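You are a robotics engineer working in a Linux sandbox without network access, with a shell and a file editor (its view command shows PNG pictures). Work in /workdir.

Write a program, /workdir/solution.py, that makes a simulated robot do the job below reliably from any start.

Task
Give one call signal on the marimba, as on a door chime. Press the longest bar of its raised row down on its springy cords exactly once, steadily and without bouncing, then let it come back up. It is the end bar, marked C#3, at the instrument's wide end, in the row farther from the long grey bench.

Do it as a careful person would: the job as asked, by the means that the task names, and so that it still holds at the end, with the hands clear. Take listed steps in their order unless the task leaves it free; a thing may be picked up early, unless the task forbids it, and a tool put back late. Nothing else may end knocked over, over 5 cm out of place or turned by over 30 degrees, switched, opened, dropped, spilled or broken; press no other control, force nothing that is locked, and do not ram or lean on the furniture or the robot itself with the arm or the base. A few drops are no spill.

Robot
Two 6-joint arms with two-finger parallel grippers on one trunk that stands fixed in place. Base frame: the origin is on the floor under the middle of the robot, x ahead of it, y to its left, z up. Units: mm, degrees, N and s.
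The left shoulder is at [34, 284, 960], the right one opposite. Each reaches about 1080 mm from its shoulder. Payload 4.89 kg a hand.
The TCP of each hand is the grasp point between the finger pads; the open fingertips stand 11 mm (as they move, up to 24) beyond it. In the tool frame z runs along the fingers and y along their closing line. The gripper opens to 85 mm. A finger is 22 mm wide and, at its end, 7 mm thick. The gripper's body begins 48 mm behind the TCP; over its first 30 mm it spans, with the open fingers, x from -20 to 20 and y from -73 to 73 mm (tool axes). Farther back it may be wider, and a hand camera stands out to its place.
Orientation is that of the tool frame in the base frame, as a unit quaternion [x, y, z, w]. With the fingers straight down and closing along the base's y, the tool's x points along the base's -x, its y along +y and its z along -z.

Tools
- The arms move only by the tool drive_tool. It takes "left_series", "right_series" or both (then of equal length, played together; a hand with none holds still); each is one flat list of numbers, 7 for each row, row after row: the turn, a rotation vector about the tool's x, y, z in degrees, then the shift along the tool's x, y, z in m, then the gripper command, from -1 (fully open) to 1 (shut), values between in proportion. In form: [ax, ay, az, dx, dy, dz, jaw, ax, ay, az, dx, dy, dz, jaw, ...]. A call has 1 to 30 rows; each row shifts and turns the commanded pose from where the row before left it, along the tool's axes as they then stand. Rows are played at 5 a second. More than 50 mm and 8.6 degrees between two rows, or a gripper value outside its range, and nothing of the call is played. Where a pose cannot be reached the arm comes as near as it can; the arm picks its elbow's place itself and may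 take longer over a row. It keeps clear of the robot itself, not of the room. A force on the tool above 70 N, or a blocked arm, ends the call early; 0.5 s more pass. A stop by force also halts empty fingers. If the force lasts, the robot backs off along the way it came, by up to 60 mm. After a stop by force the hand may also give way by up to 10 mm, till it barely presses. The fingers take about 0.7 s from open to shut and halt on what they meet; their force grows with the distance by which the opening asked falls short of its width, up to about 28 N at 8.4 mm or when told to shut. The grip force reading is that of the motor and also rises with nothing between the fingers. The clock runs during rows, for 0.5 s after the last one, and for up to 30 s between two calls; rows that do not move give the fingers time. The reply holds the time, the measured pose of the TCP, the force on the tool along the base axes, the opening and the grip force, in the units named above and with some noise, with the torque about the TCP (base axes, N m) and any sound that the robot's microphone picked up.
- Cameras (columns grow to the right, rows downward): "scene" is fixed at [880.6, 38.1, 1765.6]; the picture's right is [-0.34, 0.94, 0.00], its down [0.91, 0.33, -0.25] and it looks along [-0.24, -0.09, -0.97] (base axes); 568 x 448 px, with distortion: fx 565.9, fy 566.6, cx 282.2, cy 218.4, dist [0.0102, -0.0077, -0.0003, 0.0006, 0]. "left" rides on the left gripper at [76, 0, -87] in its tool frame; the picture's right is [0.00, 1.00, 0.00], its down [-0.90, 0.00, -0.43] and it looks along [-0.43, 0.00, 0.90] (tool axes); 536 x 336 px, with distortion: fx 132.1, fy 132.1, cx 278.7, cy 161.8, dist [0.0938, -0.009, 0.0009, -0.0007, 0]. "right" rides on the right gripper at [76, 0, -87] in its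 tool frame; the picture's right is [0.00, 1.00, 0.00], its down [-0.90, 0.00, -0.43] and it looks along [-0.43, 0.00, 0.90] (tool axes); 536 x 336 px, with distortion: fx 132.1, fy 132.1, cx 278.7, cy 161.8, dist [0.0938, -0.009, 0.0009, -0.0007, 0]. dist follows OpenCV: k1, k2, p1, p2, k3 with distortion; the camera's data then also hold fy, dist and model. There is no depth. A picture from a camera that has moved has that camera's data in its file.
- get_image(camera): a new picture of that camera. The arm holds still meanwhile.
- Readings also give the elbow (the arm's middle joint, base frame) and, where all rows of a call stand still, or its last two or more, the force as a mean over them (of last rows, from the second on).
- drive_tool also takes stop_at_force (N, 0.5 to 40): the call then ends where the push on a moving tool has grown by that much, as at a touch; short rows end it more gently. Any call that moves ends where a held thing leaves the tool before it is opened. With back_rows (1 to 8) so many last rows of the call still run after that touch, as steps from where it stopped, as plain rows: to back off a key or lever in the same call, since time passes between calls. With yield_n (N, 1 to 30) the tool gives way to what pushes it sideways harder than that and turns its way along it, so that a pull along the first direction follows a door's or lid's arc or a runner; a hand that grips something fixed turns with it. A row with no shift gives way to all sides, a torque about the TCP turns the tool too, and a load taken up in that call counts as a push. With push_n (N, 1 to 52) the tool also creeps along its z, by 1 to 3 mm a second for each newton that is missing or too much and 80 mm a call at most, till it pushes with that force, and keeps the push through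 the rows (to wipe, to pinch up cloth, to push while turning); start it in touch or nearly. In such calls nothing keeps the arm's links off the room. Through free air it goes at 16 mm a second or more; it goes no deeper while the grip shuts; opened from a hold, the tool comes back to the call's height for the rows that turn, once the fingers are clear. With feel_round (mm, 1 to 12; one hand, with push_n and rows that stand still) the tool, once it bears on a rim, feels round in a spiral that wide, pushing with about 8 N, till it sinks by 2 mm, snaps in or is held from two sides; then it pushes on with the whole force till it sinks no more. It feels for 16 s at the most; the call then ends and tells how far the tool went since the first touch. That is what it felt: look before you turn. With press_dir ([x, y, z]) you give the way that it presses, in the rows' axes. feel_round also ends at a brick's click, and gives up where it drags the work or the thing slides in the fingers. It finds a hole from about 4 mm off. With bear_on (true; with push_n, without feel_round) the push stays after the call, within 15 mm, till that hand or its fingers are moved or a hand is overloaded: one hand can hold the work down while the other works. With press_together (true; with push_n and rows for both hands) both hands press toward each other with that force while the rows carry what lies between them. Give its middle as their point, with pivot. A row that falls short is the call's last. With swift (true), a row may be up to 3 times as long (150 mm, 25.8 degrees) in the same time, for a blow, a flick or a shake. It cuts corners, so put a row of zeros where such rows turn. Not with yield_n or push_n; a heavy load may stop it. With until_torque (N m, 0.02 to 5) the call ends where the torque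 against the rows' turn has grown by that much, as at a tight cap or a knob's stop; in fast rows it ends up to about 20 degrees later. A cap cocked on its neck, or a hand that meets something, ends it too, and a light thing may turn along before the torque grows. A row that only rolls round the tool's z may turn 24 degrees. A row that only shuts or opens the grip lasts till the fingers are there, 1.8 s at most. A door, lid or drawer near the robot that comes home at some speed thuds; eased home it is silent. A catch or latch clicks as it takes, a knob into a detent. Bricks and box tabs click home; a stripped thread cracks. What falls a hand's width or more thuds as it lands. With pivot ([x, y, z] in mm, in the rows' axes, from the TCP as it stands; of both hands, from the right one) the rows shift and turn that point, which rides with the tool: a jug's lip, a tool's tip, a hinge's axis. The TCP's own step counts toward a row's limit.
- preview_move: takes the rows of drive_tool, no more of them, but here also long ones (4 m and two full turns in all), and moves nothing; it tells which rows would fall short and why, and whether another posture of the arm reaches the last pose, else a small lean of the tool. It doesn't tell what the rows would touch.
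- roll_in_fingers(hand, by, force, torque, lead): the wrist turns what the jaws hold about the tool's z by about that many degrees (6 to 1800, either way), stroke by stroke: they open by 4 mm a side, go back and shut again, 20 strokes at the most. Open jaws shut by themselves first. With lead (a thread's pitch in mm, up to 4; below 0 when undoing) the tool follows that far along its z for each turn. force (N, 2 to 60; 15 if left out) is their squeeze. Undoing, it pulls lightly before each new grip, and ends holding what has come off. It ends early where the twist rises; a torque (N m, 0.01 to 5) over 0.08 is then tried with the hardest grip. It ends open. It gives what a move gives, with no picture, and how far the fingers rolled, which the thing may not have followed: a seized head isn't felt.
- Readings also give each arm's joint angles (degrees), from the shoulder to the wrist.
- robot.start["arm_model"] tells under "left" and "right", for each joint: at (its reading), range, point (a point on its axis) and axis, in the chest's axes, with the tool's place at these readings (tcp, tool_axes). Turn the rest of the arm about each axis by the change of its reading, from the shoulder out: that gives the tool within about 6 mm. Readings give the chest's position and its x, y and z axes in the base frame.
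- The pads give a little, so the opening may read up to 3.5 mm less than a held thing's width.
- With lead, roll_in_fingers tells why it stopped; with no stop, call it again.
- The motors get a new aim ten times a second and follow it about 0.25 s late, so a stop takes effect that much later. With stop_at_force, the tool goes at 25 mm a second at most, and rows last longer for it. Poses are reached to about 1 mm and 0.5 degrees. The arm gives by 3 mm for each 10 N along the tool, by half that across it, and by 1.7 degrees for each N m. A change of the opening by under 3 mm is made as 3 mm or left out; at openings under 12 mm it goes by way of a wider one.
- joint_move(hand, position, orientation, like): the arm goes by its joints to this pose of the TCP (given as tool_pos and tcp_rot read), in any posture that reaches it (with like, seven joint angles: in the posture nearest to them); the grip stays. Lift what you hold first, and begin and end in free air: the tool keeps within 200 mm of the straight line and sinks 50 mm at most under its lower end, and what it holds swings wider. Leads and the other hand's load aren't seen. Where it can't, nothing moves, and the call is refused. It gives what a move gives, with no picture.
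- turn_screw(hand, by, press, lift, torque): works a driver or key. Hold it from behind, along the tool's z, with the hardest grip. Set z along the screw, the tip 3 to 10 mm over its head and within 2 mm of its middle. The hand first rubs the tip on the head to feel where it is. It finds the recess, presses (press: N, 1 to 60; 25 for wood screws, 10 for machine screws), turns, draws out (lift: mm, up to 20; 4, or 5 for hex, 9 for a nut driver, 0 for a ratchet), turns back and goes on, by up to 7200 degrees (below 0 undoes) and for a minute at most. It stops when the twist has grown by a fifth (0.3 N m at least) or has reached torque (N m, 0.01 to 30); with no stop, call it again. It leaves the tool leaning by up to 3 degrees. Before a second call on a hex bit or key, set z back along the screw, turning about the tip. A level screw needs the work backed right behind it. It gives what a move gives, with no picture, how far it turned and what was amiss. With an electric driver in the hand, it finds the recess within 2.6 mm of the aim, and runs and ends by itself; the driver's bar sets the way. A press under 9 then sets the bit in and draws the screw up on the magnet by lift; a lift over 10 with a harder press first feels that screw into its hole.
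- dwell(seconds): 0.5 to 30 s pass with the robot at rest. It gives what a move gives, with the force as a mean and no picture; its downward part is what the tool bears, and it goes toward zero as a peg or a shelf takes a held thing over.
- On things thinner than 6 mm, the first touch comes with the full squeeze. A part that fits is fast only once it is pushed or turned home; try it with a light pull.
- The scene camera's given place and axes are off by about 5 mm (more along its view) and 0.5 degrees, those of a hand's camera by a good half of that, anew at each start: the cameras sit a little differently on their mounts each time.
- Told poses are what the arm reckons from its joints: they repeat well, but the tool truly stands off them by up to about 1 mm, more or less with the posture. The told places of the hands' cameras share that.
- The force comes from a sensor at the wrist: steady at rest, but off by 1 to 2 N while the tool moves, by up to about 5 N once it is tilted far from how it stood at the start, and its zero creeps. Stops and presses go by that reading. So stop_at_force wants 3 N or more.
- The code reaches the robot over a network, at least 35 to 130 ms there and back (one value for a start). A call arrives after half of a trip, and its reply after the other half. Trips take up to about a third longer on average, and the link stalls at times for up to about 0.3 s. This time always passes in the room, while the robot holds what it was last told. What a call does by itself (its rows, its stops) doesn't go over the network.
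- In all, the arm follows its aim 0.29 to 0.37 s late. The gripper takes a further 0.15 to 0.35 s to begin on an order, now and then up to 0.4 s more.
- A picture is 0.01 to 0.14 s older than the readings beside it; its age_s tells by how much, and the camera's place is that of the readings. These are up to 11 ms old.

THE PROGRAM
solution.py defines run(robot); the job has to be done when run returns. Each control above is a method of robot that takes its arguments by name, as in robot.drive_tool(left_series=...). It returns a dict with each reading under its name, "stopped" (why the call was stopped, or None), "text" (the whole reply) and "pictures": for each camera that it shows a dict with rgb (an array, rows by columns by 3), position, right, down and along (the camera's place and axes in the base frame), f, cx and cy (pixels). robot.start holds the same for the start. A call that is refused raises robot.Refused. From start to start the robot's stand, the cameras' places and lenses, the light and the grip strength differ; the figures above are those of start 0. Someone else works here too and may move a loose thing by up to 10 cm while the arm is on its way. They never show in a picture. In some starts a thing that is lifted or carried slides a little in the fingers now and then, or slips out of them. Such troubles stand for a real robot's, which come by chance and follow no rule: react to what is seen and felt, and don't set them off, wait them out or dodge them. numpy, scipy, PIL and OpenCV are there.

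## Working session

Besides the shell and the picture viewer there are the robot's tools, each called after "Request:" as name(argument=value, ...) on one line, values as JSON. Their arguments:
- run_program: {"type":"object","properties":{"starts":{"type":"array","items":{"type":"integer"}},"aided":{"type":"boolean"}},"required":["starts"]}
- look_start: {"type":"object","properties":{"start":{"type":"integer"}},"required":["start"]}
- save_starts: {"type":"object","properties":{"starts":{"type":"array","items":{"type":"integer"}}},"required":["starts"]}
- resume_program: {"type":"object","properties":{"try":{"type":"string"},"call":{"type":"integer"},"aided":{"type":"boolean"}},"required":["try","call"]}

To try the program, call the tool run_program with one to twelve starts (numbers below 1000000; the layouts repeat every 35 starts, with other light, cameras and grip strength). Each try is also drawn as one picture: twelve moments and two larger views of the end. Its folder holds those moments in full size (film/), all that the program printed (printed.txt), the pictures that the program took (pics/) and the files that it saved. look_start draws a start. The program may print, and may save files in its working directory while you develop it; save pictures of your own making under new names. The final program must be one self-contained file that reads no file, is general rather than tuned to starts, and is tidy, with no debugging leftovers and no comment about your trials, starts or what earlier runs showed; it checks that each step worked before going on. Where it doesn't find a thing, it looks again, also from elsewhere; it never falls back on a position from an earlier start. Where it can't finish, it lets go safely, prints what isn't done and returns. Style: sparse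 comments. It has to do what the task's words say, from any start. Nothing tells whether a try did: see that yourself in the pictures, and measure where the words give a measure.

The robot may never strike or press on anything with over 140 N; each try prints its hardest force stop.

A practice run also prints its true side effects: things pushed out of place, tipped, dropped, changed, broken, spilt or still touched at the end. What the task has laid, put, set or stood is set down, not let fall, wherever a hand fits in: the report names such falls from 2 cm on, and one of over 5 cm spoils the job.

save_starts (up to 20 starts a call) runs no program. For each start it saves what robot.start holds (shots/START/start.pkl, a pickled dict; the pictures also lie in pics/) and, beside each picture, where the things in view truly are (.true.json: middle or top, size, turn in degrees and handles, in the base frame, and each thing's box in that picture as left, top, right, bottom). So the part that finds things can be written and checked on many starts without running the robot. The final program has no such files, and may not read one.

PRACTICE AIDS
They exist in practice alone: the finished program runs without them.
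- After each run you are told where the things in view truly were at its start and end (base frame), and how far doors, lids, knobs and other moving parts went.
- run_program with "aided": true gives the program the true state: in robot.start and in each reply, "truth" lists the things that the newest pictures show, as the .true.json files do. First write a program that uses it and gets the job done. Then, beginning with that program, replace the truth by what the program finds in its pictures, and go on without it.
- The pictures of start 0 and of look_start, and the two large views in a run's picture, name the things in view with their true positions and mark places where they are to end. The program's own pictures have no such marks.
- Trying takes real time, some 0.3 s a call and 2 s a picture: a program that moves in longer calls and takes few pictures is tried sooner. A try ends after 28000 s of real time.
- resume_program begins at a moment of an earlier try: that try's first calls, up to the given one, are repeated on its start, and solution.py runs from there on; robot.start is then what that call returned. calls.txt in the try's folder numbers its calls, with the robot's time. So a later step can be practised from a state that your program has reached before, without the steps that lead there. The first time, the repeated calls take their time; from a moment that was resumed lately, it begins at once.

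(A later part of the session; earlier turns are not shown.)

Request:
run_program(starts=[1001,2342,3777,4519,5886,6123,7450,8964,9231,10578,11803,12347])

```text
start 1001: the program ran to its end; ended at 51 s after 32 calls; force stops 0; side effects: none; picture: runs/012_start1001/film.png
truly, at the start (base frame, mm): bass c sharp bar middle [939.0, -37.0, 862.0], slid to -0.0 (shut 0.0, open 5.0)
truly, at the end (base frame, mm): bass c sharp bar middle [939.0, -37.0, 862.0], slid to -0.0 (shut 0.0, open 5.0); bass d sharp bar middle [946.0, 25.0, 862.0], slid to -0.0 (shut 0.0, open 5.0); bass f sharp bar middle [961.0, 146.0, 862.0], slid to -0.0 (shut 0.0, open 5.0)
truly, parts that move: bass c sharp bar slides from 0 (shut) to 5 (open) mm: -0 at the start, -0 to 5 on the way, -0 at the end; bass d sharp bar slides from 0 (shut) to 5 (open) mm: -0 at the start, -0 to -0 on the way, -0 at the end; bass f sharp bar slides from 0 (shut) to 5 (open) mm: -0 at the start, -0 to -0 on the way, -0 at the end; bass g sharp bar slides from 0 (shut) to 5 (open) mm: -0 at the start, -0 to -0 on the way, -0 at the end; bass a sharp bar slides from 0 (shut) to 5 (open) mm: 0 at the start, 0 to 0 on the way, 0 at the end; tenor c sharp bar slides from 0 (shut) to 5 (open) mm: -0 at the start, -0 to -0 on the way, -0 at the end
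Done: pressed once, by 4.4 mm with 29 N, and the bar is back up.

start 2342: the program ran to its end; ended at 47 s after 30 calls; force stops 0; side effects: none; picture: runs/012_start2342/film.png
truly, at the start (base frame, mm): bass c sharp bar middle [989.0, 13.0, 862.0], slid to -0.0 (shut 0.0, open 5.0); bass g sharp bar middle [1018.0, 255.0, 862.0], slid to -0.0 (shut 0.0, open 5.0); bass f sharp bar middle [1011.0, 196.0, 862.0], slid to -0.0 (shut 0.0, open 5.0); bass a sharp bar middle [1025.0, 312.0, 862.0], slid to 0.0 (shut 0.0, open 5.0); bass d sharp bar middle [996.0, 75.0, 862.0], slid to -0.0 (shut 0.0, open 5.0)
truly, at the end (base frame, mm): bass c sharp bar middle [989.0, 13.0, 862.0], slid to -0.0 (shut 0.0, open 5.0); bass d sharp bar middle [996.0, 75.0, 862.0], slid to -0.0 (shut 0.0, open 5.0)
truly, parts that move: bass c sharp bar slides from 0 (shut) to 5 (open) mm: -0 at the start, -0 to 5 on the way, -0 at the end; bass g sharp bar slides from 0 (shut) to 5 (open) mm: -0 at the start, -0 to -0 on the way, -0 at the end; bass f sharp bar slides from 0 (shut) to 5 (open) mm: -0 at the start, -0 to -0 on the way, -0 at the end; bass a sharp bar slides from 0 (shut) to 5 (open) mm: 0 at the start, 0 to 0 on the way, 0 at the end; bass d sharp bar slides from 0 (shut) to 5 (open) mm: -0 at the start, -0 to -0 on the way, -0 at the end; tenor c sharp bar slides from 0 (shut) to 5 (open) mm: -0 at the start, -0 to -0 on the way, -0 at the end
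Done: pressed once, by 4.8 mm with 27 N, and the bar is back up.

start 3777: the program ran to its end; ended at 45 s after 29 calls; force stops 0; side effects: none; picture: runs/012_start3777/film.png
truly, at the start (base frame, mm): bass c sharp bar middle [989.0, 13.0, 862.0], slid to -0.0 (shut 0.0, open 5.0)
truly, at the end (base frame, mm): bass c sharp bar middle [989.0, 13.0, 862.0], slid to -0.0 (shut 0.0, open 5.0); bass d sharp bar middle [996.0, 75.0, 862.0], slid to -0.0 (shut 0.0, open 5.0)
truly, parts that move: bass c sharp bar slides from 0 (shut) to 5 (open) mm: -0 at the start, -0 to 5 on the way, -0 at the end; bass d sharp bar slides from 0 (shut) to 5 (open) mm: -0 at the start, -0 to -0 on the way, -0 at the end; bass f sharp bar slides from 0 (shut) to 5 (open) mm: -0 at the start, -0 to -0 on the way, -0 at the end; bass g sharp bar slides from 0 (shut) to 5 (open) mm: -0 at the start, -0 to -0 on the way, -0 at the end; bass a sharp bar slides from 0 (shut) to 5 (open) mm: 0 at the start, 0 to 0 on the way, 0 at the end; tenor c sharp bar slides from 0 (shut) to 5 (open) mm: -0 at the start, -0 to -0 on the way, -0 at the end
Done: pressed once, by 4.8 mm with 27 N, and the bar is back up.

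start 4519: the program ran to its end; ended at 49 s after 31 calls; force stops 0; side effects: none; picture: runs/012_start4519/film.png
truly, at the start (base frame, mm): bass c sharp bar middle [939.0, 13.0, 862.0], slid to -0.0 (shut 0.0, open 5.0); bass g sharp bar middle [968.0, 255.0, 862.0], slid to -0.0 (shut 0.0, open 5.0); bass a sharp bar middle [975.0, 312.0, 862.0], slid to 0.0 (shut 0.0, open 5.0); bass f sharp bar middle [961.0, 196.0, 862.0], slid to -0.0 (shut 0.0, open 5.0)
truly, at the end (base frame, mm): bass c sharp bar middle [939.0, 13.0, 862.0], slid to -0.0 (shut 0.0, open 5.0); bass d sharp bar middle [946.0, 75.0, 862.0], slid to -0.0 (shut 0.0, open 5.0); bass g sharp bar middle [968.0, 255.0, 862.0], slid to -0.0 (shut 0.0, open 5.0); bass a sharp bar middle [975.0, 312.0, 862.0], slid to 0.0 (shut 0.0, open 5.0); bass f sharp bar middle [961.0, 196.0, 862.0], slid to -0.0 (shut 0.0, open 5.0)
truly, parts that move: bass c sharp bar slides from 0 (shut) to 5 (open) mm: -0 at the start, -0 to 5 on the way, -0 at the end; bass g sharp bar slides from 0 (shut) to 5 (open) mm: -0 at the start, -0 to -0 on the way, -0 at the end; bass a sharp bar slides from 0 (shut) to 5 (open) mm: 0 at the start, 0 to 0 on the way, 0 at the end; bass f sharp bar slides from 0 (shut) to 5 (open) mm: -0 at the start, -0 to -0 on the way, -0 at the end; bass d sharp bar slides from 0 (shut) to 5 (open) mm: -0 at the start, -0 to -0 on the way, -0 at the end; tenor c sharp bar slides from 0 (shut) to 5 (open) mm: -0 at the start, -0 to -0 on the way, -0 at the end
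Done: pressed once, by 4.8 mm with 28 N, and the bar is back up.

start 5886: the program ran to its end; ended at 48 s after 29 calls; force stops 0; side effects: none; picture: runs/012_start5886/film.png
truly, at the start (base frame, mm): bass c sharp bar middle [939.0, -37.0, 862.0], slid to -0.0 (shut 0.0, open 5.0)
truly, at the end (base frame, mm): bass c sharp bar middle [939.0, -37.0, 862.0], slid to -0.0 (shut 0.0, open 5.0); bass d sharp bar middle [946.0, 25.0, 862.0], slid to -0.0 (shut 0.0, open 5.0); bass f sharp bar middle [961.0, 146.0, 862.0], slid to -0.0 (shut 0.0, open 5.0)
truly, parts that move: bass c sharp bar slides from 0 (shut) to 5 (open) mm: -0 at the start, -0 to 5 on the way, -0 at the end; bass d sharp bar slides from 0 (shut) to 5 (open) mm: -0 at the start, -0 to -0 on the way, -0 at the end; bass f sharp bar slides from 0 (shut) to 5 (open) mm: -0 at the start, -0 to -0 on the way, -0 at the end; bass g sharp bar slides from 0 (shut) to 5 (open) mm: -0 at the start, -0 to -0 on the way, -0 at the end; bass a sharp bar slides from 0 (shut) to 5 (open) mm: 0 at the start, 0 to 0 on the way, 0 at the end; tenor c sharp bar slides from 0 (shut) to 5 (open) mm: -0 at the start, -0 to -0 on the way, -0 at the end
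Done: pressed once, by 4.7 mm with 29 N, and the bar is back up.

start 6123: the program ran to its end; ended at 45 s after 29 calls; force stops 0; side effects: none; picture: runs/012_start6123/film.png
truly, at the start (base frame, mm): bass c sharp bar middle [989.0, 13.0, 862.0], slid to -0.0 (shut 0.0, open 5.0)
truly, at the end (base frame, mm): bass c sharp bar middle [989.0, 13.0, 862.0], slid to -0.0 (shut 0.0, open 5.0); bass d sharp bar middle [996.0, 75.0, 862.0], slid to -0.0 (shut 0.0, open 5.0)
truly, parts that move: bass c sharp bar slides from 0 (shut) to 5 (open) mm: -0 at the start, -0 to 5 on the way, -0 at the end; bass d sharp bar slides from 0 (shut) to 5 (open) mm: -0 at the start, -0 to -0 on the way, -0 at the end; bass f sharp bar slides from 0 (shut) to 5 (open) mm: -0 at the start, -0 to -0 on the way, -0 at the end; bass g sharp bar slides from 0 (shut) to 5 (open) mm: -0 at the start, -0 to -0 on the way, -0 at the end; bass a sharp bar slides from 0 (shut) to 5 (open) mm: 0 at the start, 0 to 0 on the way, 0 at the end; tenor c sharp bar slides from 0 (shut) to 5 (open) mm: -0 at the start, -0 to -0 on the way, -0 at the end
Done: pressed once, by 4.8 mm with 26 N, and the bar is back up.

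start 7450: the program ran to its end; ended at 46 s after 30 calls; force stops 0; side effects: none; picture: runs/012_start7450/film.png
truly, at the start (base frame, mm): bass c sharp bar middle [939.0, 13.0, 862.0], slid to -0.0 (shut 0.0, open 5.0); bass f sharp bar middle [961.0, 196.0, 862.0], slid to -0.0 (shut 0.0, open 5.0); bass g sharp bar middle [968.0, 255.0, 862.0], slid to -0.0 (shut 0.0, open 5.0); bass a sharp bar middle [975.0, 312.0, 862.0], slid to 0.0 (shut 0.0, open 5.0)
truly, at the end (base frame, mm): bass c sharp bar middle [939.0, 13.0, 862.0], slid to -0.0 (shut 0.0, open 5.0); bass d sharp bar middle [946.0, 75.0, 862.0], slid to -0.0 (shut 0.0, open 5.0); bass f sharp bar middle [961.0, 196.0, 862.0], slid to -0.0 (shut 0.0, open 5.0); bass g sharp bar middle [968.0, 255.0, 862.0], slid to -0.0 (shut 0.0, open 5.0); bass a sharp bar middle [975.0, 312.0, 862.0], slid to 0.0 (shut 0.0, open 5.0)
truly, parts that move: bass c sharp bar slides from 0 (shut) to 5 (open) mm: -0 at the start, -0 to 5 on the way, -0 at the end; bass f sharp bar slides from 0 (shut) to 5 (open) mm: -0 at the start, -0 to -0 on the way, -0 at the end; bass g sharp bar slides from 0 (shut) to 5 (open) mm: -0 at the start, -0 to -0 on the way, -0 at the end; bass a sharp bar slides from 0 (shut) to 5 (open) mm: 0 at the start, 0 to 0 on the way, 0 at the end; bass d sharp bar slides from 0 (shut) to 5 (open) mm: -0 at the start, -0 to -0 on the way, -0 at the end; tenor c sharp bar slides from 0 (shut) to 5 (open) mm: -0 at the start, -0 to -0 on the way, -0 at the end
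Done: pressed once, by 4.8 mm with 29 N, and the bar is back up.

start 8964: the program ran to its end; ended at 49 s after 30 calls; force stops 0; side effects: none; picture: runs/012_start8964/film.png
truly, at the start (base frame, mm): bass c sharp bar middle [939.0, 13.0, 862.0], slid to -0.0 (shut 0.0, open 5.0)
truly, at the end (base frame, mm): bass c sharp bar middle [939.0, 13.0, 862.0], slid to -0.0 (shut 0.0, open 5.0); bass d sharp bar middle [946.0, 75.0, 862.0], slid to -0.0 (shut 0.0, open 5.0); bass f sharp bar middle [961.0, 196.0, 862.0], slid to -0.0 (shut 0.0, open 5.0)
truly, parts that move: bass c sharp bar slides from 0 (shut) to 5 (open) mm: -0 at the start, -0 to 5 on the way, -0 at the end; bass d sharp bar slides from 0 (shut) to 5 (open) mm: -0 at the start, -0 to -0 on the way, -0 at the end; bass f sharp bar slides from 0 (shut) to 5 (open) mm: -0 at the start, -0 to -0 on the way, -0 at the end; bass g sharp bar slides from 0 (shut) to 5 (open) mm: -0 at the start, -0 to -0 on the way, -0 at the end; bass a sharp bar slides from 0 (shut) to 5 (open) mm: 0 at the start, 0 to 0 on the way, 0 at the end; tenor c sharp bar slides from 0 (shut) to 5 (open) mm: -0 at the start, -0 to -0 on the way, -0 at the end
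Done: pressed once, by 4.7 mm with 28 N, and the bar is back up.

start 9231: the program ran to its end; ended at 46 s after 28 calls; force stops 0; side effects: none; picture: runs/012_start9231/film.png
truly, at the start (base frame, mm): bass c sharp bar middle [939.0, 13.0, 862.0], slid to -0.0 (shut 0.0, open 5.0)
truly, at the end (base frame, mm): bass c sharp bar middle [939.0, 13.0, 862.0], slid to -0.0 (shut 0.0, open 5.0); bass d sharp bar middle [946.0, 75.0, 862.0], slid to -0.0 (shut 0.0, open 5.0); bass f sharp bar middle [961.0, 196.0, 862.0], slid to -0.0 (shut 0.0, open 5.0)
truly, parts that move: bass c sharp bar slides from 0 (shut) to 5 (open) mm: -0 at the start, -0 to 5 on the way, -0 at the end; bass d sharp bar slides from 0 (shut) to 5 (open) mm: -0 at the start, -0 to -0 on the way, -0 at the end; bass f sharp bar slides from 0 (shut) to 5 (open) mm: -0 at the start, -0 to -0 on the way, -0 at the end; bass g sharp bar slides from 0 (shut) to 5 (open) mm: -0 at the start, -0 to -0 on the way, -0 at the end; bass a sharp bar slides from 0 (shut) to 5 (open) mm: 0 at the start, 0 to 0 on the way, 0 at the end; tenor c sharp bar slides from 0 (shut) to 5 (open) mm: -0 at the start, -0 to -0 on the way, -0 at the end
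Done: pressed once, by 4.8 mm with 28 N, and the bar is back up.

start 10578: the program ran to its end; ended at 47 s after 28 calls; force stops 0; side effects: none; picture: runs/012_start10578/film.png
truly, at the start (base frame, mm): bass c sharp bar middle [989.0, 13.0, 862.0], slid to -0.0 (shut 0.0, open 5.0)
truly, at the end (base frame, mm): bass c sharp bar middle [989.0, 13.0, 862.0], slid to -0.0 (shut 0.0, open 5.0); bass d sharp bar middle [996.0, 75.0, 862.0], slid to -0.0 (shut 0.0, open 5.0)
truly, parts that move: bass c sharp bar slides from 0 (shut) to 5 (open) mm: -0 at the start, -0 to 5 on the way, -0 at the end; bass d sharp bar slides from 0 (shut) to 5 (open) mm: -0 at the start, -0 to -0 on the way, -0 at the end; bass f sharp bar slides from 0 (shut) to 5 (open) mm: -0 at the start, -0 to -0 on the way, -0 at the end; bass g sharp bar slides from 0 (shut) to 5 (open) mm: -0 at the start, -0 to -0 on the way, -0 at the end; bass a sharp bar slides from 0 (shut) to 5 (open) mm: 0 at the start, 0 to 0 on the way, 0 at the end; tenor c sharp bar slides from 0 (shut) to 5 (open) mm: -0 at the start, -0 to -0 on the way, -0 at the end
Done: pressed once, by 4.1 mm with 26 N, and the bar is back up.

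start 11803: the program ran to its end; ended at 46 s after 28 calls; force stops 0; side effects: none; picture: runs/012_start11803/film.png
truly, at the start (base frame, mm): bass c sharp bar middle [989.0, 13.0, 862.0], slid to -0.0 (shut 0.0, open 5.0)
truly, at the end (base frame, mm): bass c sharp bar middle [989.0, 13.0, 862.0], slid to -0.0 (shut 0.0, open 5.0); bass d sharp bar middle [996.0, 75.0, 862.0], slid to -0.0 (shut 0.0, open 5.0)
truly, parts that move: bass c sharp bar slides from 0 (shut) to 5 (open) mm: -0 at the start, -0 to 5 on the way, -0 at the end; bass d sharp bar slides from 0 (shut) to 5 (open) mm: -0 at the start, -0 to -0 on the way, -0 at the end; bass f sharp bar slides from 0 (shut) to 5 (open) mm: -0 at the start, -0 to -0 on the way, -0 at the end; bass g sharp bar slides from 0 (shut) to 5 (open) mm: -0 at the start, -0 to -0 on the way, -0 at the end; bass a sharp bar slides from 0 (shut) to 5 (open) mm: 0 at the start, 0 to 0 on the way, 0 at the end; tenor c sharp bar slides from 0 (shut) to 5 (open) mm: -0 at the start, -0 to -0 on the way, -0 at the end
Done: pressed once, by 4.7 mm with 26 N, and the bar is back up.

start 12347: the program ran to its end; ended at 47 s after 30 calls; force stops 0; side effects: none; picture: runs/012_start12347/film.png
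truly, at the start (base frame, mm): bass c sharp bar middle [989.0, 13.0, 862.0], slid to -0.0 (shut 0.0, open 5.0)
truly, at the end (base frame, mm): bass c sharp bar middle [989.0, 13.0, 862.0], slid to -0.0 (shut 0.0, open 5.0); bass d sharp bar middle [996.0, 75.0, 862.0], slid to -0.0 (shut 0.0, open 5.0)
truly, parts that move: bass c sharp bar slides from 0 (shut) to 5 (open) mm: -0 at the start, -0 to 5 on the way, -0 at the end; bass d sharp bar slides from 0 (shut) to 5 (open) mm: -0 at the start, -0 to -0 on the way, -0 at the end; bass f sharp bar slides from 0 (shut) to 5 (open) mm: -0 at the start, -0 to -0 on the way, -0 at the end; bass g sharp bar slides from 0 (shut) to 5 (open) mm: -0 at the start, -0 to -0 on the way, -0 at the end; bass a sharp bar slides from 0 (shut) to 5 (open) mm: 0 at the start, 0 to 0 on the way, 0 at the end; tenor c sharp bar slides from 0 (shut) to 5 (open) mm: -0 at the start, -0 to -0 on the way, -0 at the end
Done: pressed once, by 4.6 mm with 27 N, and the bar is back up.
```

```bash
cd /workdir; python3 - <<'E'
import glob,cv2,numpy as np,re
T=[]
for d in sorted(glob.glob('runs/012_*')):
    calls=[l.split() for l in open(d+'/calls.txt')]
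    t=[float(c[1]) for c in calls]
    print(d,np.round(np.diff(t)[-9:],1))
    tp=t[-6]
    fs=sorted(glob.glob(d+'/film/*.png')); ts=[int(re.search(r'_(\d+)s',f.split('/')[-1]).group(1)) for f in fs]
    f=fs[int(np.argmin(np.abs(np.array(ts)-(tp-1.5))))]
    ims=[cv2.resize(cv2.imread(x),(300,237)) for x in (f,fs[-1])]
    cv2.putText(ims[0],d.split('start')[1]+' '+f.split('_')[-1][:-4],(3,18),0,0.6,(0,255,255),2)
    T.append(np.hstack(ims))
cv2.imwrite('pics/final.png',np.vstack([np.hstack(T[i:i+3]) for i in range(0,12,3)]))
E
cmp solution.py main_v3.py && echo same
```

```text
runs/012_start1001 [1.5 1.5 1.5 3.6 4.5 1.7 2.1 0.1 2.4]
runs/012_start10578 [1.5 1.6 1.6 3.6 4.5 1.8 2.1 0.2 2.6]
runs/012_start11803 [1.5 1.6 1.5 3.5 4.6 1.7 2.1 0.1 2.6]
runs/012_start12347 [1.4 1.5 1.4 3.5 4.4 1.7 2.  0.1 2.5]
runs/012_start2342 [1.5 1.4 1.5 3.7 4.6 1.7 2.  0.1 2.5]
runs/012_start3777 [1.4 1.5 1.4 3.7 4.6 1.6 2.1 0.  2.5]
runs/012_start4519 [1.6 1.5 1.5 3.5 4.6 1.7 2.1 0.1 2.4]
runs/012_start5886 [1.5 1.6 1.6 3.5 4.6 1.8 2.1 0.1 2.5]
runs/012_start6123 [1.4 1.5 1.4 3.4 4.5 1.6 2.  0.1 2.5]
runs/012_start7450 [1.5 1.5 1.4 3.5 4.5 1.7 2.  0.1 2.3]
runs/012_start8964 [1.8 1.5 1.6 3.7 4.7 1.7 2.2 0.  2.4]
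runs/012_start9231 [1.6 1.5 1.6 3.8 4.8 1.8 2.1 0.1 2.4]
same
```

View /workdir/pics/final.png

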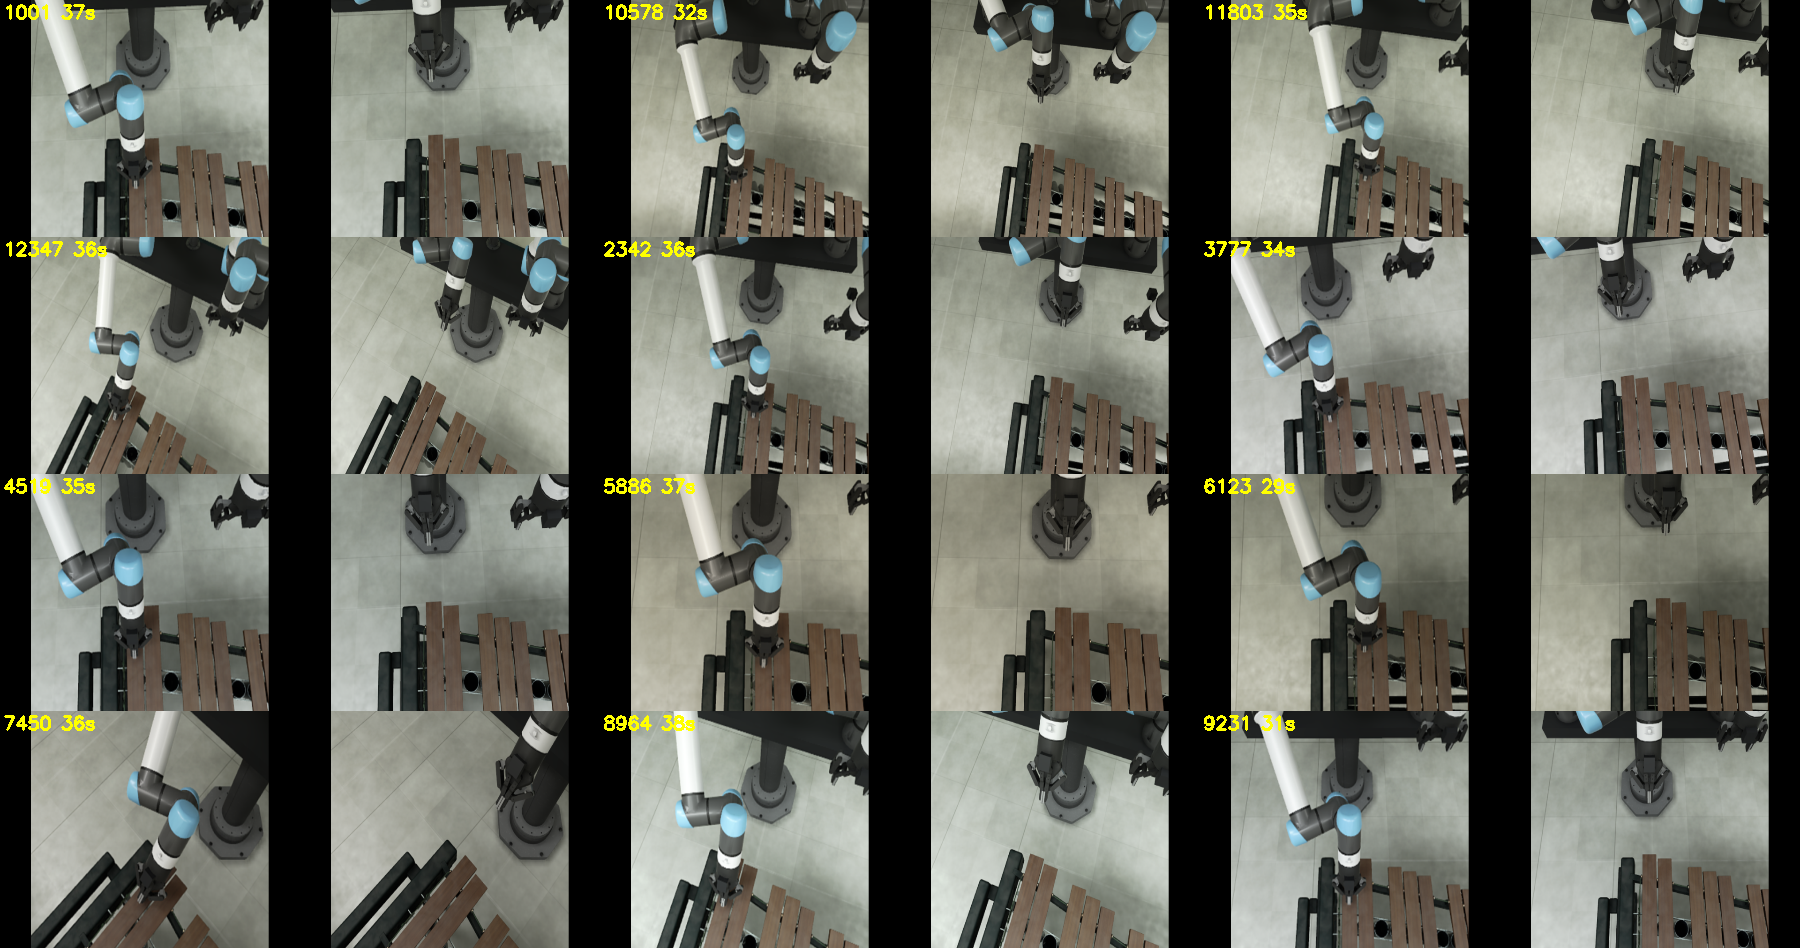

